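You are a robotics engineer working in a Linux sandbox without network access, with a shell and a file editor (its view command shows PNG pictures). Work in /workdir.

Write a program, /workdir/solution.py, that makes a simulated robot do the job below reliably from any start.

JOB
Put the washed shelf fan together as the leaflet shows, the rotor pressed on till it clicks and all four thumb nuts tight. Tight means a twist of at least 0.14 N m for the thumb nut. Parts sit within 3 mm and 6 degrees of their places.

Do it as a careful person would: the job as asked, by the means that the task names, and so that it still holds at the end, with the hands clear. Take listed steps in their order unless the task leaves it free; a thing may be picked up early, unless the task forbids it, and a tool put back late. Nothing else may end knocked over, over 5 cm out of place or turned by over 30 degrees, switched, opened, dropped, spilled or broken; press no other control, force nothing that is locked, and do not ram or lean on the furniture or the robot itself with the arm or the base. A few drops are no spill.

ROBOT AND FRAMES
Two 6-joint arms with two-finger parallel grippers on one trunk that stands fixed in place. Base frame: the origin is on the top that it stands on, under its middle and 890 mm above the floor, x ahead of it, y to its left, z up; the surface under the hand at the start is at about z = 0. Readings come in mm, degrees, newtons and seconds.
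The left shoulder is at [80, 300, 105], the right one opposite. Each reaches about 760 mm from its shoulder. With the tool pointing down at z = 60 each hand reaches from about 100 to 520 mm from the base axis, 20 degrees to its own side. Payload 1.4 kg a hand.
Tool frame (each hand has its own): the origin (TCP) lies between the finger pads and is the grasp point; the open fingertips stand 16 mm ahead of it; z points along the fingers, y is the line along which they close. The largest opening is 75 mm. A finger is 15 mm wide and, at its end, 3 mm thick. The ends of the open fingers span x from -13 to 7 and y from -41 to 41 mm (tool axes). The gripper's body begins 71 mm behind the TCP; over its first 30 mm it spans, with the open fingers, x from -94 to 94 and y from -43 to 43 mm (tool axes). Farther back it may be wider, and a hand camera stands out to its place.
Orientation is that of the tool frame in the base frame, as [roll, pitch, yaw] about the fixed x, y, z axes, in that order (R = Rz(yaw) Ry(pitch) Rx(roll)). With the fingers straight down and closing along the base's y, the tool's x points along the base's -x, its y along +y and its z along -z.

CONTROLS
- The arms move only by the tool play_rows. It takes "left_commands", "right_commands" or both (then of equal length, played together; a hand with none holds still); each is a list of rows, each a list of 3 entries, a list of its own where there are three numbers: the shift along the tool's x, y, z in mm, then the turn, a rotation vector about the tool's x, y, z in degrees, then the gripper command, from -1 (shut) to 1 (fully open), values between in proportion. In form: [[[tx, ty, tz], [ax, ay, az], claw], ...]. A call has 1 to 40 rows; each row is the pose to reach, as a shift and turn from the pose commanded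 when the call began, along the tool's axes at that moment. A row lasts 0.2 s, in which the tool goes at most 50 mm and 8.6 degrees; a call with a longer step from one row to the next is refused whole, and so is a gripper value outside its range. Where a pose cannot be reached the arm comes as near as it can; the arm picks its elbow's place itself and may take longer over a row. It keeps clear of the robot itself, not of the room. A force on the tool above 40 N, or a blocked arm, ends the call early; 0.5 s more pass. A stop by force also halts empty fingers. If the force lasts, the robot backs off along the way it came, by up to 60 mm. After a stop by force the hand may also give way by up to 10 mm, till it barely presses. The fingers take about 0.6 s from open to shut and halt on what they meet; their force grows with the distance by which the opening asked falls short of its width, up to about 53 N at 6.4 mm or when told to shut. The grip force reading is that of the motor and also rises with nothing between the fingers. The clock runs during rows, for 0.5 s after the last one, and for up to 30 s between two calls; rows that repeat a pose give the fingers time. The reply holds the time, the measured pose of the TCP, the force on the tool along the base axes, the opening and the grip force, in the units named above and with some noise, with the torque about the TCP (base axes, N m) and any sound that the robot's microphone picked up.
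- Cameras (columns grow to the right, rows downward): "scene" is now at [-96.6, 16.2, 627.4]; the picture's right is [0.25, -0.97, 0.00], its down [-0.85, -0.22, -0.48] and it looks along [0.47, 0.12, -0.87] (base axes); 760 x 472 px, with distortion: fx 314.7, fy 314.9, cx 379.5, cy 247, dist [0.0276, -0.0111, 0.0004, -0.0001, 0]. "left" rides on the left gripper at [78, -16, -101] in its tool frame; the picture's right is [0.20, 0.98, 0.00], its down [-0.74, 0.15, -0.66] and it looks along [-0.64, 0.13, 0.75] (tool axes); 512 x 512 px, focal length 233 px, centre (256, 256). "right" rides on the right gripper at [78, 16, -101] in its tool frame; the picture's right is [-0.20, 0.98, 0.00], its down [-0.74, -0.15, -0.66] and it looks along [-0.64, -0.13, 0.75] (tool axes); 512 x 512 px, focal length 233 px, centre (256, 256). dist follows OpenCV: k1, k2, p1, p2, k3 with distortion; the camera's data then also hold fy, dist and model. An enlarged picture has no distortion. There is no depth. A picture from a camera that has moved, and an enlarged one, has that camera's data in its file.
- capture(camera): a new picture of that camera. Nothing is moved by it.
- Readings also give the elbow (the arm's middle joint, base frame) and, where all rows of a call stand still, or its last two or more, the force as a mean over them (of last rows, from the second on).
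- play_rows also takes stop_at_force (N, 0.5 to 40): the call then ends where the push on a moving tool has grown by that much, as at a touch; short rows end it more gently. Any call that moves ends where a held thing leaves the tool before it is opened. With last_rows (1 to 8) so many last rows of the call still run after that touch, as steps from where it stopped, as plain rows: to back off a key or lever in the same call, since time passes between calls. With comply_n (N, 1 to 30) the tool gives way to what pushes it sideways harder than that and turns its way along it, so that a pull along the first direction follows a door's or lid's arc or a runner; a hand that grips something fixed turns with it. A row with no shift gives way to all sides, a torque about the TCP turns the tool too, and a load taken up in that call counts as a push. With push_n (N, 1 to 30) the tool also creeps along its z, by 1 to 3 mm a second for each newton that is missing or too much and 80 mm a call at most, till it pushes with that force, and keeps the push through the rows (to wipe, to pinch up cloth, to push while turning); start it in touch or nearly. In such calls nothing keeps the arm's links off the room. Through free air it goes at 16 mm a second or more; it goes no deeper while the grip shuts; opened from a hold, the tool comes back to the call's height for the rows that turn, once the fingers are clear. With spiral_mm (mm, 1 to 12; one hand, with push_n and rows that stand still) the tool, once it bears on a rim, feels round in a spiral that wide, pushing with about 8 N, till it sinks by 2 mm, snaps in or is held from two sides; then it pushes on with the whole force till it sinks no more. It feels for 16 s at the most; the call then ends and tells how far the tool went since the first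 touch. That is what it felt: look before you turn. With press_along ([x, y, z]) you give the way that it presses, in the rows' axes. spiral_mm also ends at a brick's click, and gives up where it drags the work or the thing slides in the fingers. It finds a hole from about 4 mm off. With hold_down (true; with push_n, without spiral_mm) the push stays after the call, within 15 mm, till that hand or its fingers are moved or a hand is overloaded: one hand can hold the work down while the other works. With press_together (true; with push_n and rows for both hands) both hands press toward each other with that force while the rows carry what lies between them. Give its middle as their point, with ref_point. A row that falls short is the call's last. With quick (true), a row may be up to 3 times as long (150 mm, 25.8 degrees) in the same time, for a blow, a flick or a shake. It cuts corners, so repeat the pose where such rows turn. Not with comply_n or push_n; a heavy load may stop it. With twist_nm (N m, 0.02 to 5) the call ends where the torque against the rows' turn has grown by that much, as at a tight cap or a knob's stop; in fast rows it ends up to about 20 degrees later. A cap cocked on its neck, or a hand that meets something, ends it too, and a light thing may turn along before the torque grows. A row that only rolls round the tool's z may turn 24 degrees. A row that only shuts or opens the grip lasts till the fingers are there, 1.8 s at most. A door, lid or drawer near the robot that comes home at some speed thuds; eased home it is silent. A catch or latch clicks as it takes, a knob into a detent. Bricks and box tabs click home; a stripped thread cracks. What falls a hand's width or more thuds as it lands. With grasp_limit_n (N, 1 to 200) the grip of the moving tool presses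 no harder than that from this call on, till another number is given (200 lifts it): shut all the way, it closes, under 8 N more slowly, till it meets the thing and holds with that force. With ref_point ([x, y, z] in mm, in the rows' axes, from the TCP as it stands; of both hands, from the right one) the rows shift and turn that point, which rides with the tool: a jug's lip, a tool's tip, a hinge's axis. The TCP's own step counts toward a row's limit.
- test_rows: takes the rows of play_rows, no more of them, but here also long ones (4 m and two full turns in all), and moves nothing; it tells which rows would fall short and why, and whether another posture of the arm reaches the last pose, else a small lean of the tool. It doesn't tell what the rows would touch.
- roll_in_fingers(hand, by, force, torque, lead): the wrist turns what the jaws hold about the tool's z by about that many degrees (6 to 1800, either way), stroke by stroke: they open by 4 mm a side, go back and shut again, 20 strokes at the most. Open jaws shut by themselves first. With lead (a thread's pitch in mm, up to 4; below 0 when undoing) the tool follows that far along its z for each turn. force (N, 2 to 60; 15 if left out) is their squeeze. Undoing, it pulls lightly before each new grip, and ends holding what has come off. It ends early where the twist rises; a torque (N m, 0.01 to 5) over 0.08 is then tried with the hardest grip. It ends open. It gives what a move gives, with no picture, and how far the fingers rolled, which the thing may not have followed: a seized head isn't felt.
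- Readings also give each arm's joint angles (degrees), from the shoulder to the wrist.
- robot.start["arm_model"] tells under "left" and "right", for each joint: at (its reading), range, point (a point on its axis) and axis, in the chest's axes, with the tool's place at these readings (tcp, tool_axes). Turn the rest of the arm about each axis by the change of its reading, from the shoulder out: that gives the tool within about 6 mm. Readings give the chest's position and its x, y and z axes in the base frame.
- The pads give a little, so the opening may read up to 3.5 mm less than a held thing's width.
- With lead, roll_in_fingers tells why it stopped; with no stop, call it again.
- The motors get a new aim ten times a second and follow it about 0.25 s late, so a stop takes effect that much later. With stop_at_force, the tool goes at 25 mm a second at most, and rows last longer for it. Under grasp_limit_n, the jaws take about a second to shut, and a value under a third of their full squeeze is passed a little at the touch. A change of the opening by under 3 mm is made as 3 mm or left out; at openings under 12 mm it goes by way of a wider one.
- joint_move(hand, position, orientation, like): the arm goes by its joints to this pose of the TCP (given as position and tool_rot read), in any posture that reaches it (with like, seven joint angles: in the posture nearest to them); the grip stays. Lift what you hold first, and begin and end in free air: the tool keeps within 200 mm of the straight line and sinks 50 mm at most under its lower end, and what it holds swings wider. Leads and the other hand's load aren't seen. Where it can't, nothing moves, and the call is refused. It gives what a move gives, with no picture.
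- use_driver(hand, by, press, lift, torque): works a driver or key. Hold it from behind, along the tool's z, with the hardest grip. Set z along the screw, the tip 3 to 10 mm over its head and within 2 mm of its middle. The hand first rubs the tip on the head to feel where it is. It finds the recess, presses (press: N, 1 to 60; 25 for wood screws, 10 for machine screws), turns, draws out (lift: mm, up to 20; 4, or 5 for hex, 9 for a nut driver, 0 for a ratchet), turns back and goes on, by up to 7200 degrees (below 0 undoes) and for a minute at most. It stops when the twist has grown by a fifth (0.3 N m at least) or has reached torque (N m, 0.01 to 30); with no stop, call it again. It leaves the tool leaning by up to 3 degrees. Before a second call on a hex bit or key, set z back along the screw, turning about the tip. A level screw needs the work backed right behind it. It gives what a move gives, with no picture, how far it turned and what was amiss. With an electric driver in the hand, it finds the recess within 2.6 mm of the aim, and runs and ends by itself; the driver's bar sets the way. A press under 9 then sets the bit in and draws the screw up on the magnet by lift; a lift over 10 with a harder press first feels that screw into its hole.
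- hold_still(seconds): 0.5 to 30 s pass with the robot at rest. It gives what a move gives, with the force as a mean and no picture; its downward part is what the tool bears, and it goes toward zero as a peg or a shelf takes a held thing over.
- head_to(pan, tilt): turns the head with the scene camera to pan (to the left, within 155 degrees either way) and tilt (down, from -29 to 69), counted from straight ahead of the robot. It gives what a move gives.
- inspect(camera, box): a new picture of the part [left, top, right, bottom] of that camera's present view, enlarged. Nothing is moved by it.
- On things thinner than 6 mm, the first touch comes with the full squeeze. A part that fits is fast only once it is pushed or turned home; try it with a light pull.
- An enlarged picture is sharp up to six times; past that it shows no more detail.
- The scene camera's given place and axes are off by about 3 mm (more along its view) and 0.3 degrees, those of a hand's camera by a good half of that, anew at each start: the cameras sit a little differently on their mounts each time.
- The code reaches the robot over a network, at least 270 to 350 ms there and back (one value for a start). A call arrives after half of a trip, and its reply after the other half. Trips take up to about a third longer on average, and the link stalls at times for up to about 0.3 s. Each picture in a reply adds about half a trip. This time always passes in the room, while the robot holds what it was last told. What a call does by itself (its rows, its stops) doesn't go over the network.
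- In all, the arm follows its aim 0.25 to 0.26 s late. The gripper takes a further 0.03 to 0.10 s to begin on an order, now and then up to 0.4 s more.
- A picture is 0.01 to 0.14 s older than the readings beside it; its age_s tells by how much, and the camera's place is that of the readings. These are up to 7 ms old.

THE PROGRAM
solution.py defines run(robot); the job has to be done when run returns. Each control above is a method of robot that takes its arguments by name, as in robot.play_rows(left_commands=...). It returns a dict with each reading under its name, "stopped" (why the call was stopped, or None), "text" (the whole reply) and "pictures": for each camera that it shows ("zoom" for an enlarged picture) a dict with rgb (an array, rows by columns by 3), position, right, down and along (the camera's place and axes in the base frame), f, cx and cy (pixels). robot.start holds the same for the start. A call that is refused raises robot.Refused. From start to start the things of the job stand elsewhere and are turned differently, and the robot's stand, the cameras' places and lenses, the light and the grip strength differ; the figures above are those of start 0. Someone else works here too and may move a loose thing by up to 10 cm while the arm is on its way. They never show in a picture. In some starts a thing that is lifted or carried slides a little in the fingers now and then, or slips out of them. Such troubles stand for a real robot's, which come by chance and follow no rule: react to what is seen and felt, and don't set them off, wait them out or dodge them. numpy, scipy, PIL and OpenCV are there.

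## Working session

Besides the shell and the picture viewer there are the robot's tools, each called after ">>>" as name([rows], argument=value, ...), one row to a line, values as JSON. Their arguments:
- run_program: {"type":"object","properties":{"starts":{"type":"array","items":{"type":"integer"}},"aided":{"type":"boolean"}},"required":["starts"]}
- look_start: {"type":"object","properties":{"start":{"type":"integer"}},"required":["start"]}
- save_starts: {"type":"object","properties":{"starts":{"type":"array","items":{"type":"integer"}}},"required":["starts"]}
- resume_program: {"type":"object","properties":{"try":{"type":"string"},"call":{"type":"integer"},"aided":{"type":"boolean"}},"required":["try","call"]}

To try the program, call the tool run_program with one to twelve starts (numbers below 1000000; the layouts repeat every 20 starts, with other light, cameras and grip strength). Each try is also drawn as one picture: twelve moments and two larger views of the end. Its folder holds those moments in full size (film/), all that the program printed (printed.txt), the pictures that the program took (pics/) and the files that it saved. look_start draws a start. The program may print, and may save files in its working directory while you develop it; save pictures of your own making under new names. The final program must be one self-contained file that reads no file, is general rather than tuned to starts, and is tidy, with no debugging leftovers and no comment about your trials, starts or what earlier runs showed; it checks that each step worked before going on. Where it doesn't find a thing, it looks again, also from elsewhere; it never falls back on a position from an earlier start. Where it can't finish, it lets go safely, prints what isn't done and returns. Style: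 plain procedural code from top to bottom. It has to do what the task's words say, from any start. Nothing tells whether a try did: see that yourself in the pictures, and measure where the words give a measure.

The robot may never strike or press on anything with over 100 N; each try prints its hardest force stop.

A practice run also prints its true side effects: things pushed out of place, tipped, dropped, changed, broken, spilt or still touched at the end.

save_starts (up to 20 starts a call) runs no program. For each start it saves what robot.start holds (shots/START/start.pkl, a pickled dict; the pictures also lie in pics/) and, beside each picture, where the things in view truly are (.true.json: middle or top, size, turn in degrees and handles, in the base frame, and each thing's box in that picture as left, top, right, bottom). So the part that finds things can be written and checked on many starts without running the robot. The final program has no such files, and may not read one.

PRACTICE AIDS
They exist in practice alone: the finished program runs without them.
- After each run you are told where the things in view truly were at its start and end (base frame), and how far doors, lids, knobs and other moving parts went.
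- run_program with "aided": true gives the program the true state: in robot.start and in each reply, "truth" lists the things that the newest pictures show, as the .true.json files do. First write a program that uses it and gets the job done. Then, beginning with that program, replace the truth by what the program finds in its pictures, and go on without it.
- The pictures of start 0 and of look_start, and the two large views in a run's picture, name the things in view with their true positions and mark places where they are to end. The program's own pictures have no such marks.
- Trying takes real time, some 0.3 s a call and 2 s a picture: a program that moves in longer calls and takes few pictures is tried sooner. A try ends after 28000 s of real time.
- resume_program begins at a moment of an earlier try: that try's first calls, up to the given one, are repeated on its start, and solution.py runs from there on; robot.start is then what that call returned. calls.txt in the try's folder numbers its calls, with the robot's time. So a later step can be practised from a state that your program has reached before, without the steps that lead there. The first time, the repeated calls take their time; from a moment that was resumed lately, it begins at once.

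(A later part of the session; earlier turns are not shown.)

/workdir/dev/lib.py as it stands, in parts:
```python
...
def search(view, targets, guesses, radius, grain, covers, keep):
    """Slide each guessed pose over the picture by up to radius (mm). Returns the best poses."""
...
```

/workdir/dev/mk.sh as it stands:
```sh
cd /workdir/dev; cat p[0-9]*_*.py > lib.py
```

```bash
cd /workdir; for s in 122 126 134 120 128; do echo == $s; grep -v "settle\|stroke False\|fit .* nut " runs/030_start$s/log.txt | grep -B5 -A14 "MISHAP" | cut -c1-190 | head -48; done
```

```text
== 122
 290  644.6    seen nut 0.83 [-0.1  0.3 50.8] [-0.4  0.2 51.3] 0.7
 290  644.6 DONE nut
CKPT 6 call 290
 290  644.6 PLAN nut left 26.0 [421.6 263.7  15.5] [249.7 107.8  30.7]
 292  654.3      nut shares [0.05, 0.0, 0.1]
 292  654.3 MISHAP nut the nut isn't where it was
 297  670.6       fit 91 fil+gua+hou 0.61 [-0.4 -1.2 -1.6  0.6  0.6 -0.3]
 297  670.6       refined 0.75
 297  670.6    anchor right [ 0.1 -1.6 -1.1  0.4  0.5 -0.2] bias [ 0.8  0.4 -0.6 -0.3  0.8 -2.3]
 298  670.6    seen nut 0.28 [-3.7 -2.5 36.7] [  1.6 -10.3  53.4] 1.3
 303  680.0      nut shares [0.68, 0.83, 0.6]
 303  680.0    survey [('nut', array([523., 264.,  16.]), 180)]
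 303  680.0 PLAN nut left 26.7 [523.2 263.7  15.5] [250.4 103.4  32.4]
 305  689.3      nut shares [0.64, 0.9, 0.5]
 307  692.6      nut shares [0.6, 0.91, 0.49]
 308  695.1    grasp error [ 1.1 -0.4  0.3  0.1  0.4 -0.2]
 311  698.8    held 19.1 [-0.8 -0.1 -2.4 -0.2 -0.4 -0.2]
 312  706.0    [play_rows] stopped in row 28 (left hand): the held thing left the tool; the commanded pose is now the measured one []
 312  706.0 MISHAP nut stopped in row 28 (left hand): the held thing left the tool; the commanded pose is now the measured one
 318  722.4       fit 103 fil+gua+hou 0.63 [ 0.2 -0.3 -0.1  0.1 -0.1 -0.4]
 318  722.4       refined 0.76
 318  722.4    anchor right [ 0.7 -0.6  0.3 -0.1 -0.1 -0.1] bias [ 0.8  0.3 -0.5 -0.4  0.7 -2.4]
 319  722.4    seen nut 0.27 [ 5.3  2.5 62.4] [ 2.9  7.4 55.1] 2.4
 324  731.8      nut shares [0.88, 0.53, 0.41]
 324  731.8    survey [('nut', array([264., 108.,  12.]), 0)]
 324  731.8 PLAN nut right 0.7 [264.4 107.6  11.5] direct
 326  740.1      nut shares [0.94, 0.59, 0.61]
 329  744.4      nut shares [0.91, 0.56, 0.66]
 331  748.3    grasp error [ 0.7 -0.3 -0.1 -0.1  0.   0.1]
 334  752.0    held 19.1 [-1.1  0.1  0.2  0.5 -0.5 -0.3]
 336  756.3       fit 115 fil+gua+hou 0.59 [-1.2  0.6  0.2 -0.9  0.7  0.8]
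 336  756.3       refined 0.76
 336  756.3    anchor right [-0.3  1.4  0.5 -0.3 -0.1  0.3] bias [ 0.4 -0.1  0.3 -0.9  0.4 -2.4]
== 126
  90  163.2       fit 41 gua 0.81 [ 0.2  0.4  0.6 -0.  -0.  -0.1]
  91  165.3    grasp error [-0.2  0.5 -0.5  0.1  0.  -0.1]
  94  169.4       fit 42 gua 0.79 [-0.2  0.1 -0.1 -0.   0.2 -0.2]
  94  169.4    held 29.5 [-1.1 -0.1 -0.3 -0.4 -0.   0.3]
  95  172.7    [play_rows] stopped in row 7 (right hand): the held thing left the tool; the commanded pose is now the measured one []
  95  172.7 MISHAP guard stopped in row 7 (right hand): the held thing left the tool; the commanded pose is now the measured one
 100  179.4       fit 43 fil+gua+hou 0.44 [-0.2 -1.2 -0.4  0.   0.1 -0.1]
 100  179.4       refined 0.27
 105  186.3       fit 44 gua 0.88 [ -0.2   0.2   0.7  -0.2  -0.2 -43.2]
 105  186.3    survey [('nut', array([223., -48.,  12.]), 0), ('nut', array([255.,  50.,  12.]), 0), ('nut', array([372.,  86.,  12.]), 0), ('nut', array([565., 162.,  10.]), 90), ('guard', 
 105  186.3 PLAN guard right 0.2 [ 414.9 -172.4   12. ] direct
 107  193.9       fit 45 fil+hou 0.81 [ 1.2 -1.8 -0.7 -0.1  0.  -0.3]
 107  193.9    anchor right [ 1.2 -1.8 -0.7 -0.1  0.  -0.3] bias [ 1.4  1.2 -1.7  0.7  2.4 -2.4]
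 109  196.6       fit 46 fil+hou 0.79 [-1.2  1.8  0.6  0.  -0.   0.3]
 109  196.6    anchor right [-1.2  1.8  0.6  0.  -0.   0.3] bias [ 1.1  1.2 -1.6  0.6  2.4 -2.4]
 111  200.6       fit 47 gua 0.85 [ 1.4 -0.5 -0.4 -0.4  0.3  3.9]
 113  203.6       fit 48 gua 0.84 [ 0.  -0.3 -0.3 -0.2 -0.  -0. ]
 114  205.8    grasp error [-0.9 -0.  -0.5 -0.1 -0.2 -0.2]
 117  209.8       fit 49 gua 0.76 [ 0.   0.4 -0.  -0.   0.   0. ]
 117  209.8    held 29.6 [-1.2  0.1 -0.8  0.2 -0.2  0. ]
== 134
 169  337.3    seen nut 0.94 [ 0.1 -0.1 50.4] [-1.  -0.5 52.1] 1.2
 169  337.3 DONE nut
CKPT 4 call 169
 169  337.3 PLAN nut left 0.3 [449.9 267.2  11.5] direct
 171  343.4      nut shares [0.25, 0.27, 0.2]
 171  343.4 MISHAP nut the nut isn't where it was
 175  352.4       fit 62 fil+gua+hou 0.68 [ 1.7 -3.8 -2.2  0.4 -0.2 -0.3]
 175  352.4       refined 0.84
 175  352.4    anchor left [ 1.8 -3.7 -2.   0.4 -0.2 -0.3] bias [ 1.3 -2.8  3.9 -3.5  1.4  3.9]
 176  352.4    seen nut 0.2 [ 7.1 -1.7 53.3] [ 6.7 -3.  55.5] 0.7
 181  360.9      nut shares [0.92, 0.56, 0.74]
 181  360.9    survey [('nut', array([492., 274.,  12.]), 0), ('nut', array([413., 158.,  12.]), 0), ('nut', array([389., 258.,  12.]), 0)]
 181  360.9 PLAN nut left 0.3 [389.1 258.3  11.5] direct
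 183  367.4      nut shares [0.96, 0.61, 0.53]
 185  370.6      nut shares [0.98, 0.64, 0.53]
 188  375.6    grasp error [ 0.3 -0.2 -0.7 -0.  -0.  -0. ]
 191  379.1    held 19.1 [-0.5 -0.2  0.4 -0.4 -0.1  0.1]
 193  383.3       fit 74 fil+gua+hou 0.73 [ 0.2 -1.   0.8 -0.4  0.3 -0.1]
 193  383.3       refined 0.8
 193  383.3    anchor left [ 0.1 -0.5  1.5 -0.3  0.4 -0.1] bias [ 1.5 -3.2  4.6 -4.1  1.9  4.2]
== 120
 294  657.0    seen nut 0.72 [ 0.1 -0.2 51.2] [-0.  -0.2 51.3] 0.6
 294  657.0 DONE nut
CKPT 6 call 294
 294  657.0 PLAN nut right 2.1 [388.8  27.   11.5] direct
 297  670.2      nut shares [0.19, 0.07, 0.31]
 297  670.2 MISHAP nut the nut isn't where it was
 301  681.1       fit 90 fil+gua+hou 0.67 [ 0.9 -5.2 -0.7 -0.2  0.  -0.2]
 301  681.1       refined 0.75
 301  681.1    anchor right [ 0.4 -4.8 -1.1 -0.1  0.2 -0.2] bias [-1.   1.1 -0.8  0.   1.1 -1.5]
 302  681.1    seen nut 0.25 [-3.3 -2.8 37.7] [ 1.4 -8.4 53.5] 0.9
 307  690.5      nut shares [0.93, 0.55, 0.44]
 307  690.5    survey [('nut', array([352.,  86.,  12.]), 0)]
 307  690.5 PLAN nut right 1.2 [352.4  86.4  11.5] direct
 309  698.6      nut shares [0.98, 0.6, 0.58]
 312  702.7      nut shares [0.9, 0.59, 0.61]
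 315  707.7    grasp error [ 0.9  0.6  0.  -0.1  0.1 -0.3]
 318  711.2    held 18.9 [-0.3  0.2  0.5  0.2 -0.2  0.2]
 320  715.4       fit 102 fil+gua+hou 0.70 [ 1.1 -3.8 -1.8 -0.7 -0.4 -0.1]
 320  715.4       refined 0.74
 320  715.4    anchor right [ 1.4 -3.4 -1.5 -0.4 -0.8 -0.1] bias [-1.1  1.9 -1.9  0.8  0.3 -1.4]
== 128
 316  679.0    seen nut 0.76 [-0.4  1.  51.2] [-0.5  0.9 51.5] 1.7
 316  679.0 DONE nut
CKPT 6 call 316
 316  679.0 PLAN nut left 2.4 [181.1 209.6  11.5] direct
 318  684.0      nut shares [0.0, 0.0, 0.0]
 318  684.0 MISHAP nut the nut isn't where it was
 323  699.0       fit 93 fil+gua+hou 0.62 [ 1.1 -2.1 -1.3 -0.7  0.4 -0.3]
 323  699.0       refined 0.68
 323  699.0    anchor right [ 0.8 -1.1 -1.8 -0.2  0.3 -0.3] bias [ 1.8  0.7 -1.  -1.7  0.1 -3. ]
 324  699.0    seen nut 0.27 [-3.2 -3.4 38.7] [ 2.3 -8.7 52.3] 2.0
 329  708.2      nut shares [0.88, 0.54, 0.44]
 329  708.2    survey [('nut', array([240., 141.,  12.]), 0)]
 329  708.2 PLAN nut left 0.9 [240.3 141.3  11.5] direct
 331  715.1      nut shares [0.97, 0.59, 0.58]
 333  718.2      nut shares [0.92, 0.56, 0.67]
 334  720.6    grasp error [-0.5  0.  -0.3 -0.1  0.1 -0.1]
 337  724.1    held 19.2 [ 1.3 -0.1 -0.2  0.2 -0.2  0.1]
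 339  728.2       fit 105 fil+gua+hou 0.75 [-1.8 -7.4  5.5 -0.4  0.3 -0.3]
 339  728.2       refined 0.77
 339  728.2    anchor left [-1.6 -7.5  5.8 -0.6 -0.  -0.6] bias [ 0.2 -3.1  5.6 -4.8  0.4  1.9]
```

```bash
cd /workdir; python - <<'E'
import glob,re
import numpy as np
np.set_printoptions(precision=2,suppress=True,linewidth=200)
T=''.join(open(f).read() for f in sorted(glob.glob('runs/030_start*/log.txt')))
print('refined',np.percentile([float(x) for x in re.findall(r'refined ([\d.]+)',T)],[0,1,5,50]))
for k in ('rotor','filter','guard','nut'):
    M=re.findall(r'seen %s ([\d.]+) \[(.*?)\] \[(.*?)\] ([\d.]+)'%k,T)
    R=np.array([[float(m[0]),np.hypot(*np.array(m[1].split(),float)[:2]),float(m[2].split()[2]),float(m[3])] for m in M if float(m[0])>.5])
    print(k,len(M),len(R),'\n',np.percentile(R,[0,50,100],axis=0))
    if k=='nut': print(np.sort(R[:,2]))
print(np.percentile([abs(float(x.split()[2])) for x in re.findall(r'rests \[(.*?)\]',T)],[50,90,100]))
for f in sorted(glob.glob('runs/030_start*/log.txt')):
    L=open(f).read().splitlines()
    out=[];cur=[]
    for l in L:
        m=re.search(r'stroke (\w+) (\w+) (\d+) .*\] (-?[\d.]+) ([\d.]+) (-?[\d.]+)$',l)
        if m:
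            cur.append(('R' if m[1]=='True' else '')+('s%s'%m[3] if m[2]=='True' else '')+':'+m[4])
        elif 'DONE nut' in l or ('MISHAP' in l and cur):
            out.append('%d '%len(cur)+' '.join(cur[-3:])+(' !!' if 'MISHAP' in l else '')); cur=[]
    g=''.join('.' if '[0. 0.]' in l else 'r' for l in L if ' gate ' in l)
    pr=[l for l in L if ' press ' in l][-1]
    print(f[5:17],' | '.join(out[:5]),g,pr[15:24],re.findall(r'\[(.*?)\]',pr)[-1])
E
```

```text
refined [0.27 0.69 0.72 0.78]
rotor 12 12 
 [[0.86 0.   6.   0.3 ]
 [0.92 0.18 6.2  0.4 ]
 [0.95 0.36 6.6  0.6 ]]
filter 12 12 
 [[ 0.74  0.   37.6   0.  ]
 [ 0.85  0.14 37.85  0.2 ]
 [ 0.87  0.28 38.4   0.4 ]]
guard 12 12 
 [[ 0.77  0.1  47.9   0.1 ]
 [ 0.81  0.12 49.    0.35]
 [ 0.82  0.45 49.2   1.5 ]]
nut 101 96 
 [[ 0.72  0.   50.6   0.2 ]
 [ 0.93  0.41 53.45  0.9 ]
 [ 1.    1.08 57.    2.  ]]
[50.6 50.7 50.9 51.  51.2 51.2 51.3 51.3 51.3 51.3 51.3 51.3 51.3 51.3 51.3 51.4 51.4 51.5 51.5 51.5 51.5 51.5 51.5 51.6 51.6 51.6 51.6 51.7 51.7 51.7 51.7 51.8 51.8 51.8 51.9 51.9 52.  52.  52.1
 52.1 52.2 52.2 52.2 52.2 52.2 52.4 52.6 52.6 54.3 55.1 55.2 55.6 55.6 55.7 55.7 55.7 55.8 55.8 55.9 55.9 55.9 55.9 56.  56.  56.  56.  56.  56.  56.1 56.1 56.1 56.1 56.2 56.2 56.2 56.3 56.3 56.3
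 56.3 56.4 56.4 56.5 56.5 56.6 56.6 56.6 56.7 56.7 56.7 56.8 56.8 56.8 56.9 56.9 57.  57. ]
[0.6  1.72 4.6 ]
030_start120 13 :0.02 :0.31 R:0.27 | 13 :-0.01 :0.38 R:0.29 | 16 :0.17 :0.22 R:0.28 | 15 R:0.16 :0.26 R:0.25 ....r...r. press 42   1.   2.  22.5
030_start122 13 :0.01 :0.42 R:0.24 | 13 :0.02 :0.2 R:0.34 | 15 R:0.14 :0.33 R:0.21 | 13 :0.03 :0.42 R:0.2 ......r.r. press 42   0.5  1.2 18.5
030_start123 13 :0.08 :0.22 R:0.31 | 15 R:0.08 :0.27 R:0.21 | 19 R:0.18 R:0.24 R:0.23 | 13 :0.03 :0.31 R:0.23 ........ press 42   2.2 -2.3 22.3
030_start126 13 :0.03 :0.35 R:0.35 | 13 :0.05 :0.46 R:0.24 | 13 :-0.01 :0.47 R:0.21 | 15 R:0.17 :0.35 R:0.31 ........ press 49   0.3  0.2 22.5
030_start128 13 :0.01 :0.37 R:0.46 | 13 :0.03 :0.45 R:0.3 | 13 :0.1 :0.25 R:0.49 | 13 :0.04 :0.35 R:0.35 ...rrrrrr.rrrrrr.r..rr..rr.r press 35   1.6 -1.1 19.2
030_start130 13 :0.07 :0.33 R:0.3 | 13 :0.07 :0.31 R:0.38 | 13 :0.08 :0.4 R:0.28 | 13 :-0.01 :0.24 R:0.34 .....r... press 49  -1.2 -0.1 22.6
030_start131 13 :0.05 :0.43 R:0.19 | 13 :0.04 :0.33 R:0.48 | 13 :0.08 :0.27 R:0.42 | 13 :0.06 :0.2 R:0.43 ...r..... press 35   0.9 -1.1 18.7
030_start132 13 :0.03 :0.36 R:0.21 | 13 :0.02 :0.38 R:0.19 | 13 :0.05 :0.31 R:0.24 | 13 :0.04 :0.31 R:0.28 ........ press 35   2.5  1.3 20.7
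030_start134 13 :0.02 :0.46 R:0.32 | 13 :0.02 :0.37 R:0.49 | 13 :0.07 :0.39 R:0.39 | 21 :0.15 :0.4 R:0.22 .r......r. press 42   0.8 -1.9 22.8
030_start136 13 :0.05 :0.18 R:0.32 | 20 :0.02 :0.26 R:0.28 | 13 :0.06 :0.33 R:0.27 | 13 :0.04 :0.33 R:0.23 ....r.r.r.r.r press 49   1.2  1.8 21.8
030_start137 13 :0.06 :0.21 R:0.24 | 21 :0.19 R:0.25 R:0.23 | 13 :0.0 :0.43 R:0.2 | 13 :0.02 :0.35 R:0.19 .....r... press 42   1.3  1.9 20.4
030_start139 13 :0.07 :0.21 R:0.35 | 13 :0.02 :0.47 R:0.22 | 13 :0.03 :0.36 R:0.39 | 13 :0.02 :0.3 R:0.35 ..........r press 49  -0.7 -0.1 21.7
```

```bash
cd /workdir/dev; grep -n gate ../runs/030_start128/log.txt | head -50; sh mk.sh; python build.py; wc -l final.py; cat header.txt; cat build.py
```

```text
48:  38   58.2    gate 34 [0. 0.] [-0.6  0.8] 29.4 [0.5 1.2 1.4]
50:  40   61.4    gate 22 [0. 0.] [0.4 1.3] 17.3 [ 0.  -0.4  0.9]
87:  79  126.8    gate 64 [0. 0.] [ 1.3 -1.4] 64.2 [ 0.9 -3.   6. ]
88:  80  129.1    gate 64 [-1.3  1.3] [-0.5 -0.9] 64.0 [ 4.  -3.5  7.5]
89:  81  131.5    gate 64 [-1.7 -0.4] [-1.5 -2. ] 63.8 [ 2.5 -1.8  6.8]
90:  82  133.9    gate 64 [0.5 1.7] [1.2 0.5] 63.9 [ 1.1 -3.7  6.7]
91:  83  136.3    gate 64 [-0.5 -1.7] [ 1.1 -3.1] 64.0 [ 3.5 -2.8  7.7]
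92:  84  138.8    gate 64 [1.7 0.4] [ 1.5 -1.9] 64.0 [ 1.7 -3.2  6.4]
93:  85  141.2    gate 64 [ 1.3 -1.3] [ 0.9 -1.5] 64.0 [ 1.2 -2.1  6.4]
97:  91  149.0    gate 64 [0. 0.] [ 0.4 -0.1] 63.9 [ 2.8 -3.6  6.2]
98:  92  151.4    gate 64 [-3.1  0.9] [-2.4 -0.8] 63.8 [ 3.4 -3.1  8.1]
99:  93  153.8    gate 64 [-2.3 -2.2] [-2.6 -2.8] 63.9 [ 1.  -2.3  7.2]
100:  94  156.2    gate 64 [-0.8  3.1] [-0.3  2.6] 63.5 [ 1.8 -3.3  6.4]
101:  95  158.7    gate 64 [ 0.8 -3.1] [ 0.3 -2.4] 63.8 [0.2 0.3 5.9]
102:  96  161.1    gate 64 [2.3 2.2] [1.8 0.9] 63.9 [ 1.9 -3.6  7.6]
103:  97  163.5    gate 64 [ 3.1 -0.9] [ 3.7 -1.4] 64.1 [ 2.  -3.7  6. ]
107: 103  171.5    gate 64 [0. 0.] [ 0.8 -0.3] 64.0 [ 1.7 -2.5  6.3]
108: 104  173.9    gate 64 [-2.1  0.7] [-2.1  0.7] 58.1 [0.6 0.3 0.3]
132: 130  219.8    gate 64 [0. 0.] [0.2 0. ] 59.0 [ 0.5 -0.2  0.7]
170: 160  270.1    gate 64 [0. 0.] [ 0.9 -0.4] 63.4 [ 1.7 -3.1  5.5]
171: 161  272.5    gate 64 [-1.7  0.7] [-1.3 -1.2] 63.5 [ 3.2 -2.7  3.3]
172: 162  274.9    gate 64 [-1.4 -1.1] [-1.8  1.3] 58.4 [-0.3 -0.1  0.7]
225: 219  425.5    gate 64 [0. 0.] [-1.1  0.4] 59.0 [-0.7 -0.8  0.5]
279: 275  564.3    gate 64 [0. 0.] [-0.1  0.2] 62.5 [ 0.6 -3.5  7.2]
280: 276  566.7    gate 64 [ 0.9 -1.6] [ 0.4 -0.5] 62.4 [ 1.3 -1.1  7.2]
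281: 277  569.2    gate 64 [1.8 0. ] [-1.5  1.5] 56.5 [-1.5 -0.1  0.5]
350: 345  736.4    gate 64 [0. 0.] [ 0.2 -0.8] 62.5 [ 2.1 -2.1  1.6]
351: 346  738.8    gate 64 [-0.4  1.7] [-1.5  1.7] 60.0 [ 1.6 -3.   1.6]
1631 lines; longest 130
1631 final.py
"""Puts the shelf fan together: the rotor pressed on, the filter and the guard over the studs, four thumb nuts tight.

The parts are found by fitting their outlines to pictures. The arms' readings are corrected by the sight of the
fan in the hands' cameras, and the last millimetres of each fit are found by touch.
"""
import glob,re
s=''.join(open(f).read() for f in sorted(glob.glob('/workdir/dev/p[0-9]_*.py')))
s=''.join(l for l in s.splitlines(True) if not l.rstrip().endswith('#dbg'))
s=re.sub(r'\n{4,}','\n\n\n',s).rstrip()+'\n'
s=open('/workdir/dev/header.txt').read()+s
open('/workdir/dev/final.py','w').write(s)
print(len(s.splitlines()),'lines; longest',max(map(len,s.splitlines())))
```

```bash
cd /workdir/dev; sed -n 1,420p final.py
```

```text
"""Puts the shelf fan together: the rotor pressed on, the filter and the guard over the studs, four thumb nuts tight.

The parts are found by fitting their outlines to pictures. The arms' readings are corrected by the sight of the
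fan in the hands' cameras, and the last millimetres of each fit are found by touch.
"""
from functools import partial
from itertools import product
from types import SimpleNamespace

import cv2
import numpy as np
from scipy.spatial.transform import Rotation

X, Y, Z = np.eye(3)

# ---------------------------------------------------------------- poses (4 x 4, mm and degrees)


def unit(v):
    return v / np.maximum(np.linalg.norm(v, axis=-1, keepdims=True), 1e-9)


def rot(vector):
    return cv2.Rodrigues(np.radians(np.asarray(vector, float)))[0]


def rotvec(matrix):
    return Rotation.from_matrix(matrix[:3, :3]).as_rotvec(degrees=True)


def frame(position=(0, 0, 0), rotation=np.eye(3)):
    pose = np.eye(4)
    pose[:3, :3], pose[:3, 3] = rotation, position
    return pose


def inv(pose):
    return frame(-pose[:3, :3].T @ pose[:3, 3], pose[:3, :3].T)


def apply(pose, points):
    return np.asarray(points, float) @ pose[:3, :3].T + pose[:3, 3]


def twist(step):
    return frame(step[:3], rot(step[3:]))


def untwist(pose):
    return np.r_[pose[:3, 3], rotvec(pose)]


def shifted(pose, by):
    return frame(by) @ pose


def heading(vector):
    return np.degrees(np.arctan2(vector[1], vector[0]))


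def angle(a, b):
    return np.degrees(np.arccos(np.clip(unit(a) @ unit(b), -1, 1)))


def wrap(degrees, period=360):
    return (degrees + period / 2) % period - period / 2


def polar(radius, degrees, z=0.0):
    return np.array([radius * np.cos(np.radians(degrees)), radius * np.sin(np.radians(degrees)), z])


# ---------------------------------------------------------------- the parts' shapes
# A part's frame has its origin in the middle of its underside, z up. An edge point is a row of:
# place, tangent, outward direction, tone (how the inside differs from the outside), and the
# normals of the two faces that meet there.

ANY, DARK, LIGHT, BLUE, BRASS = range(5)
BOARD = np.array([160, 260])
BOARD_TOP = 12.0


def edge_rows(places, tangents, face_a, face_b, tone, outward=None):
    face_a, face_b = np.asarray(face_a, float), np.asarray(face_b, float)
    outward = face_a + face_b if outward is None else outward
    columns = np.broadcast_arrays(places, tangents, outward, face_a, face_b)
    return np.column_stack(list(columns) + [np.full(len(places), tone)])


def line(a, b, face_a, face_b, tone, step=3.0, outward=None):
    a, b = np.asarray(a, float), np.asarray(b, float)
    count = max(2, int(np.linalg.norm(b - a) / step))
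    along = (np.arange(count) + 0.5)[:, None] / count
    return edge_rows(a + along * (b - a), unit(b - a), face_a, face_b, tone, outward)


def rim(centre, radius, up, tone, step=3.0, hole=False):
    """The edge between a cylinder's wall and its top (up = 1) or bottom (up = -1)."""
    turns = np.linspace(0, 2 * np.pi, max(12, int(2 * np.pi * radius / step)), endpoint=False)
    radial = np.column_stack([np.cos(turns), np.sin(turns), 0 * turns])
    return edge_rows(np.asarray(centre) + radius * radial, np.cross(Z, radial),
                     -radial if hole else radial, up * Z, tone)


def ring(centre, radius, tone, step):
    """A level circle that shows all round."""
    rows = rim(centre, radius, 1, tone, step)
    return edge_rows(rows[:, :3], rows[:, 3:6], Z, -Z, tone, rows[:, 9:12])


def flanks(centre, radius, top, eye, tone, step=1.5):
    """The two outlines of an upright cylinder as seen from eye."""
    centre = np.asarray(centre, float)
    toward = eye - centre
    spread = np.degrees(np.arccos(min(1.0, radius / max(np.hypot(*toward[:2]), 1e-6))))
    rows = []
    for side in (-1, 1):
        out = polar(1, heading(toward) + side * spread)
        foot = centre + radius * out
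        rows.append(line(foot, [foot[0], foot[1], top], unit(toward), -unit(toward), tone, step, out))
    return np.vstack(rows)


def repeated(rows, count):
    rows = np.vstack(rows)
    copies = []
    for k in range(count):
        copy = rows.copy()
        copy[:, :15] = (rows[:, :15].reshape(-1, 3) @ rot(Z * 360 * k / count).T).reshape(-1, 15)
        copies.append(copy)
    return np.vstack(copies)


def studs():
    return [np.array([x, y, 0.0]) for x in (-52.5, 52.5) for y in (-52.5, 52.5)]


def nest_edges(eye):
    return repeated([line([68.9, -68.9, z], [68.9, 68.9, z], X, face, BLUE, 4) for z, face in ((12, Z), (0, -Z))], 4)


def housing_edges(eye):
    label = [line([-60, -18.1, z], [-60, 42.1, z], -X, X, LIGHT, 3, out) for z, out in ((14.9, -Z), (33.9, Z))]
    label += [line([-60, y, 14.9], [-60, y, 33.9], -X, X, LIGHT, 3, out) for y, out in ((-18.1, -Y), (42.1, Y))]
    sides = repeated([line([60, -48, 38], [60, 48, 38], X, Z, DARK)], 4)
    bore = [rim(Z * 38, 56.9, 1, DARK, hole=True), rim(Z * 0, 56.9, -1, DARK, hole=True)]
    motor = [rim(Z * 4.5, 21, 1, DARK), rim(Z * 0, 21, -1, DARK)]
    return np.vstack([sides] + bore + motor + label + [flanks(stud + Z * 39, 2.5, 61, eye, ANY, 3) for stud in studs()])


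def housing_solid(p):
    square, radius, z = np.abs(p[..., :2]).max(-1), np.hypot(p[..., 0], p[..., 1]), p[..., 2]
    return (((square < 60) & (radius > 56.5) & (z < 38)) | ((square > 60) & (square < 68.5) & (z < 12))
            | ((radius < 15) & (z < 22)))


def board_solid(p):
    return (np.abs(p[..., :2]) < BOARD).all(-1) & (p[..., 2] < -3) & (p[..., 2] > -BOARD_TOP)


def rotor_edges(eye):
    corners = [polar(*corner) for corner in ((22, 5.3, 19.5), (36.8, 10.6, 19.5), (54, 17.3, 19.5), (54, 0, 11.9),
                                             (54, -17.2, 4.4), (36.8, -24.3, 4.4), (22, -29.9, 4.4))]
    middle = np.mean(corners, axis=0)
    vane = [line(a, b, Z, -Z, ANY, 3, unit((a + b) / 2 - middle)) for a, b in zip(corners, corners[1:])]
    return np.vstack([repeated(vane, 7), rim(Z * 29.3, 21, 1, ANY, 2), flanks(Z * 20, 21, 29, eye, ANY)])


def rotor_solid(p):
    return (np.hypot(p[..., 0], p[..., 1]) < 21) & (p[..., 2] > 0) & (p[..., 2] < 29.5)


def rotor_sweep(p):
    return rotor_solid(p) | ((np.hypot(p[..., 0], p[..., 1]) < 54) & (p[..., 2] > 6) & (p[..., 2] < 18))


def filter_edges(eye):
    side = [line([59.85, -59.85, z], [59.85, 59.85, z], X, face, BLUE) for z, face in ((10.8, Z), (0, -Z))]
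    bar = [line([4, 2 * way, 10.3], [51, 2 * way, 10.3], way * Y, Z, BLUE) for way in (1, -1)]
    hole = rim([52.5, 52.5, 10.8], 3.25, 1, LIGHT, 1.5, hole=True)
    hole[:, 9:12] = -Z
    return np.vstack([repeated(side + bar + [hole], 4), rim(Z * 10.8, 53.95, 1, BLUE, hole=True)])


def filter_solid(p):
    return (np.abs(p[..., :2]).max(-1) < 60.3) & (p[..., 2] > 0) & (p[..., 2] < 10.5)


def knob_edges(eye, step=2.5):
    """The guard without its wires, which are too much alike to start a fit from."""
    return np.vstack([repeated([rim([52.5, 52.5, 2], 7.5, 1, ANY, step)], 4), rim(Z * 14.05, 15.8, 1, DARK, step),
                      rim(Z * 1.05, 15.8, -1, DARK, step), flanks(Z * 2, 15.8, 13, eye, DARK, step)])


def guard_edges(eye):
    rows = [knob_edges(eye, 1.5), repeated([rim([52.5, 52.5, 2], 3.2, 1, ANY, 1.2, hole=True)], 4)]
    spokes = repeated([line(polar(18, 45, 1), polar(65, 45, 1), Z, Z, ANY, 5)], 4)
    wires = np.vstack([rim(Z * 3, radius, 1, ANY, 9) for radius in (34.9, 41.7, 48.5, 55.3)] + [spokes])
    toward = unit(eye - wires[:, :3])
    across = unit(np.cross(wires[:, 3:6], toward))
    for side in (-1, 1):
        rows.append(edge_rows(wires[:, :3] + side * 0.74 * across, wires[:, 3:6], toward, -toward, ANY, side * across))
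    return np.vstack(rows)


def guard_solid(p):
    return (np.hypot(p[..., 0], p[..., 1]) < 15.5) & (p[..., 2] > 1) & (p[..., 2] < 14)


def nut_edges(eye):
    rows = [rim(Z * 14.1, 10.46, 1, BRASS, 1.2), rim(Z * 4.9, 10.46, -1, BRASS, 1.2),
            flanks(Z * 5, 10.46, 14, eye, BRASS, 1.2), flanks(Z * 0, 6.05, 4, eye, ANY, 1.2)]
    if eye[2] > 25:
        rows += [ring(Z * 15, 9.53, ANY, 2.0), ring(Z * 15, 2.72, DARK, 0.6)]
    if eye[2] < -10:
        collar = np.vstack([ring(Z * z, 6.05, ANY, 1.0) for z in (0, 4)])
        rows += [ring(Z * 4, 9.53, ANY, 2.0), ring(Z * 0, 3.65, ANY, 0.8), collar[collar[:, 6:9] @ unit(eye) > 0.1]]
    if unit(eye)[2] > -0.7:
        rows.append(rim(Z * 0, 6.05, -1, ANY, 1.2))
    return np.vstack(rows)


def nut_solid(p):
    radius, z = np.hypot(p[..., 0], p[..., 1]), p[..., 2]
    return (z > 0.2) & (z < 14.5) & (radius > 3) & (radius < np.where(z > 4.5, 10.0, 5.7))


FINGER = np.array([[5.96, 17.94, -36.87], [5.78, 7.5, -11.69], [5.69, 2.65, 15.43],
                   [5.05, 0.32, 16.04], [-6.14, 0.18, 15.76], [-29.14, 0.55, -11.93]])


def finger_edges(eye):
    """The finger on the +y side, its pad in the plane y = 0."""
    faces = [(X, Y), (X, Y), (X, Z), (-Y, Z), (-Y, unit(Z * 0.6 - X))]
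    return np.vstack([line(a, b, *two, DARK, 1.5) for a, b, two in zip(FINGER, FINGER[1:], faces)])


def finger_solid(p):
    x, y, back = p[..., 0], p[..., 1], 16 - p[..., 2]
    return ((back > 0) & (back < 80) & (x < 5.8) & (x > -6 - 0.83 * back)
            & (y > 0.3) & (y < np.maximum(2.5 + 0.18 * back, 0.41 * back - 4)))


def fingers(width):
    """Where the two fingers are in the tool's frame; the second is the mirror image of the first."""
    return [("finger", frame(Y * side * width / 2, np.diag([1.0, side, 1.0]))) for side in (1, -1)]


def hand_solid(width, p):
    """What the hand hides from its own camera, with a margin."""
    x, y, back = p[..., 0], np.abs(p[..., 1]) - width / 2, 17 - p[..., 2]
    finger = (x < 7) & (x > -7 - 0.83 * back) & (y > -1) & (y < np.maximum(3.5 + 0.18 * back, 0.41 * back - 3))
    return (back > 0) & (finger | ((back > 68) & (x < 10) & (y < 30)))


EDGES = dict(finger=finger_edges, nest=nest_edges, housing=housing_edges, rotor=rotor_edges,
             filter=filter_edges, knob=knob_edges, guard=guard_edges, nut=nut_edges)
SOLID = dict(finger=finger_solid, nest=housing_solid, housing=housing_solid, rotor=rotor_solid,
             filter=filter_solid, knob=guard_solid, guard=guard_solid, nut=nut_solid)
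HIDES = dict(SOLID, rotor=rotor_sweep)

# ---------------------------------------------------------------- fitting shapes to pictures

ROUGH, FINE = np.array([7, 5, 3.5, 2.5]), np.array([2.5, 1.8, 1.2, 0.8, 0.5])


def make_view(picture):
    """A picture with its camera's pose, in the form that the fitting works on."""
    axes = np.column_stack([picture["right"], picture["down"], picture["along"]])
    rgb = np.asarray(picture["rgb"], np.float32)
    return dict(rgb=rgb, pose=frame(picture["position"], Rotation.from_matrix(axes).as_matrix()),
                f=picture["f"], centre=np.array([picture["cx"], picture["cy"]]) - 0.5,
                size=np.array(rgb.shape[1::-1]))


def project(view, points):
    local = apply(inv(view["pose"]), points)
    return local[..., :2] / np.maximum(local[..., 2:], 1.0) * view["f"] + view["centre"]


def on_level(view, pixel, z):
    """The point at height z that shows at this pixel."""
    eye = view["pose"][:3, 3]
    ray = view["pose"][:3, :3] @ np.r_[(np.asarray(pixel) - view["centre"]) / view["f"], 1]
    return eye + ray * (z - eye[2]) / min(ray[2], -0.05)


def hidden(points, eye, solid, pose=np.eye(4)):
    reach = np.r_[1.5:12:1.5, 12:170:3.0][:, None]
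    return solid(apply(inv(pose), points[:, None] + unit(eye - points)[:, None] * reach)).any(1)


def outline(view, kind, pose, covers=()):
    """The edge points of a part that show as outlines in this view, in the part's frame."""
    eye = apply(inv(pose), view["pose"][:3, 3])
    rows = EDGES[kind](eye)
    toward = unit(eye - rows[:, :3])
    facing = np.column_stack([np.sum(toward * rows[:, 9:12], 1), np.sum(toward * rows[:, 12:15], 1)])
    rows = rows[(facing.max(1) > 0.03) & (facing.min(1) < 0)]
    pixels = project(view, apply(pose, rows[:, :3]))
    rows = rows[np.all((pixels > 4) & (pixels < view["size"] - 5), 1)]
    points = rows[:, :3] + 0.4 * unit(rows[:, 6:9])
    covered = hidden(points, eye, SOLID[kind])
    for solid, where in covers:
        covered |= hidden(points, eye, solid, inv(pose) @ where)
    return rows[~covered]


def group_outline(view, targets, pose, covers):
    """The outline of several parts, each given as (kind, pose within the group), in the group's frame."""
    rows = []
    for kind, place in targets:
        others = [(SOLID[k], pose @ p) for k, p in targets if k != kind]
        part = outline(view, kind, pose @ place, list(covers) + others)
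        part[:, :3] = apply(place, part[:, :3])
        part[:, 3:9] = (part[:, 3:9].reshape(-1, 3) @ place[:3, :3].T).reshape(-1, 6)
        rows.append(part)
    return np.vstack(rows)


def edge_normals(view, pose, rows):
    """Where edge points fall in the picture, their outward normals there, and pixels per mm."""
    points = apply(pose, rows[:, :3])
    pixels = project(view, points)
    along = unit(project(view, apply(pose, rows[:, :3] + 0.1 * rows[:, 3:6])) - pixels)
    normals = along[:, ::-1] * [1, -1]
    outward = project(view, apply(pose, rows[:, :3] + 0.1 * rows[:, 6:9])) - pixels
    normals *= np.where(np.sum(normals * outward, 1) < 0, -1, 1)[:, None]
    return pixels, normals, view["f"] / np.maximum((points - view["pose"][:3, 3]) @ view["pose"][:3, 2], 20)


def step_strength(inner, outer, tone):
    """How strongly the step from the inner to the outer colour is of the expected kind."""
    level = (inner + outer).mean(-1) / 2 + 60
    lighter = (outer - inner).mean(-1) / level
    warmth = [(c[..., 0] - c[..., 2]) / (c[..., 0] + c[..., 2] + 80) for c in (inner, outer)]
    size = np.linalg.norm(outer - inner, axis=-1) / 1.7 / level + np.abs(warmth[1] - warmth[0])
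    agrees = np.select([tone == DARK, tone == LIGHT, tone == BLUE, tone == BRASS],
                       [lighter, -lighter, warmth[1] - warmth[0], warmth[0] - warmth[1]], size)
    return np.minimum(size, 3 * np.maximum(agrees, 0))


def find_edges(view, pixels, normals, tone, reach):
    """The three best steps across each edge point, as offsets along the normal, with strengths."""
    pitch = max(1.0, reach / 14)
    image = view["rgb"] if pitch < 1.5 else cv2.GaussianBlur(view["rgb"], (0, 0), pitch / 2)
    half = int(reach / pitch) + 3
    offsets = np.arange(-half, half + 1) * pitch
    profile = 0
    for slide in (-1.5, 0, 1.5):
        at = pixels[:, None] + normals[:, None] * offsets[:, None] + (normals[:, None, ::-1] * [1, -1]) * slide * pitch
        at = at.astype(np.float32)
        profile = profile + cv2.remap(image, at[..., 0], at[..., 1], cv2.INTER_LINEAR, borderMode=cv2.BORDER_REPLICATE) / 3
    strength = step_strength(profile[:, :-2], profile[:, 2:], tone[:, None])
    before, here, after = strength[:, :-2], strength[:, 1:-1], strength[:, 2:]
    peaks = np.where((here >= before) & (here > after), here, 0)
    best = np.argsort(-peaks, 1)[:, :3]
    before, here, after, peaks = (np.take_along_axis(v, best, 1) for v in (before, here, after, peaks))
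    between = np.clip((before - after) / (2 * (before - 2 * here + after) - 1e-9), -0.5, 0.5)
    return offsets[2:-2][best] + between * pitch, peaks


def fit(view, targets, pose, reaches, slack, covers):
    """Move a rigid group of parts, each given as (kind, pose within the group), from pose onto its
    outlines. reaches are the search widths in mm, slack is how far the first pose may be off.
    Returns the pose and the share of the outline that was found in place."""
    first, share = pose, 0.0
    stiffness = 1 / np.square(slack)
    for reach in reaches:
        rows = group_outline(view, targets, pose, covers)
        if len(rows) < 15:
            return pose, 0.0
        pixels, normals, scale = edge_normals(view, pose, rows)
        offsets, strengths = find_edges(view, pixels, normals, rows[:, 15], max(2.0, reach * np.median(scale)))
        trust = np.clip((strengths - 0.03) / 0.12, 0, 1) * np.sqrt(strengths / (strengths[:, :1] + 1e-9))
        finest = np.maximum(0.2, 0.5 / scale)
        for shrink in (0.8, 0.6, 0.45, 0.35, 0.25, 0.25):
            now = project(view, apply(pose, rows[:, :3]))
            gaps = (offsets - np.sum((now - pixels) * normals, 1)[:, None]) / scale[:, None]
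            width = np.maximum(reach * shrink, finest)
            weights = trust / (1 + (gaps / width[:, None]) ** 2) ** 2
            choice = weights.argmax(1)[:, None]
            gap, weight = (np.take_along_axis(v, choice, 1)[:, 0] for v in (gaps, weights))
            slopes = np.column_stack([
                np.sum((project(view, apply(pose @ twist(0.01 * e), rows[:, :3])) - now) * normals, 1) / scale / 0.01
                for e in np.eye(6)])
            weight = weight / (2.5 * width) ** 2
            normal = slopes.T @ (slopes * weight[:, None]) + np.diag(stiffness)
            pull = slopes.T @ (weight * gap) - stiffness * untwist(inv(first) @ pose)
            pose = pose @ twist(np.linalg.solve(normal, pull))
        share = float(np.mean(((np.abs(gaps) < 2 * finest[:, None]) * trust).max(1)))
    return pose, share


def edge_maps(view, shrink, tones):
    """For each tone and each of 16 directions, where a reduced picture has such an edge."""
    image = cv2.GaussianBlur(cv2.resize(view["rgb"], None, fx=shrink, fy=shrink, interpolation=cv2.INTER_AREA), (0, 0), 0.6)
    maps = {}
    steps = [[cv2.warpAffine(image, np.float32([[1, 0, s * d[0]], [0, 1, s * d[1]]]), image.shape[1::-1],
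                             borderMode=cv2.BORDER_REPLICATE) for s in (1, -1)]
             for d in (polar(1, 22.5 * k) for k in range(16))]
    plain = [step_strength(*steps[k], np.array(ANY)) for k in range(8)]
    for tone in tones:
        for k in range(16):
            strength = plain[k % 8] if tone == ANY else step_strength(*steps[k], np.array(tone))
            clear = np.maximum(strength - 1.5 * plain[(k + 4) % 8], 0) / (strength + 0.08)
            maps[tone, k] = cv2.dilate(clear.astype(np.float32), np.ones((2, 2)))
    return maps


def search(view, targets, guesses, radius, grain, covers, keep):
    """Slide each guessed pose over the picture by up to radius (mm). Returns the best poses."""
    scale = view["f"] / max(apply(inv(view["pose"]), guesses[0][:3, 3])[2], 30)
    shrink = min(1.0, 1 / (grain * scale))
    span = int(radius * scale * shrink) + 1
    maps, found = None, []
    for pose in guesses:
        rows = group_outline(view, targets, pose, covers)
        if len(rows) < 15:
            continue
```

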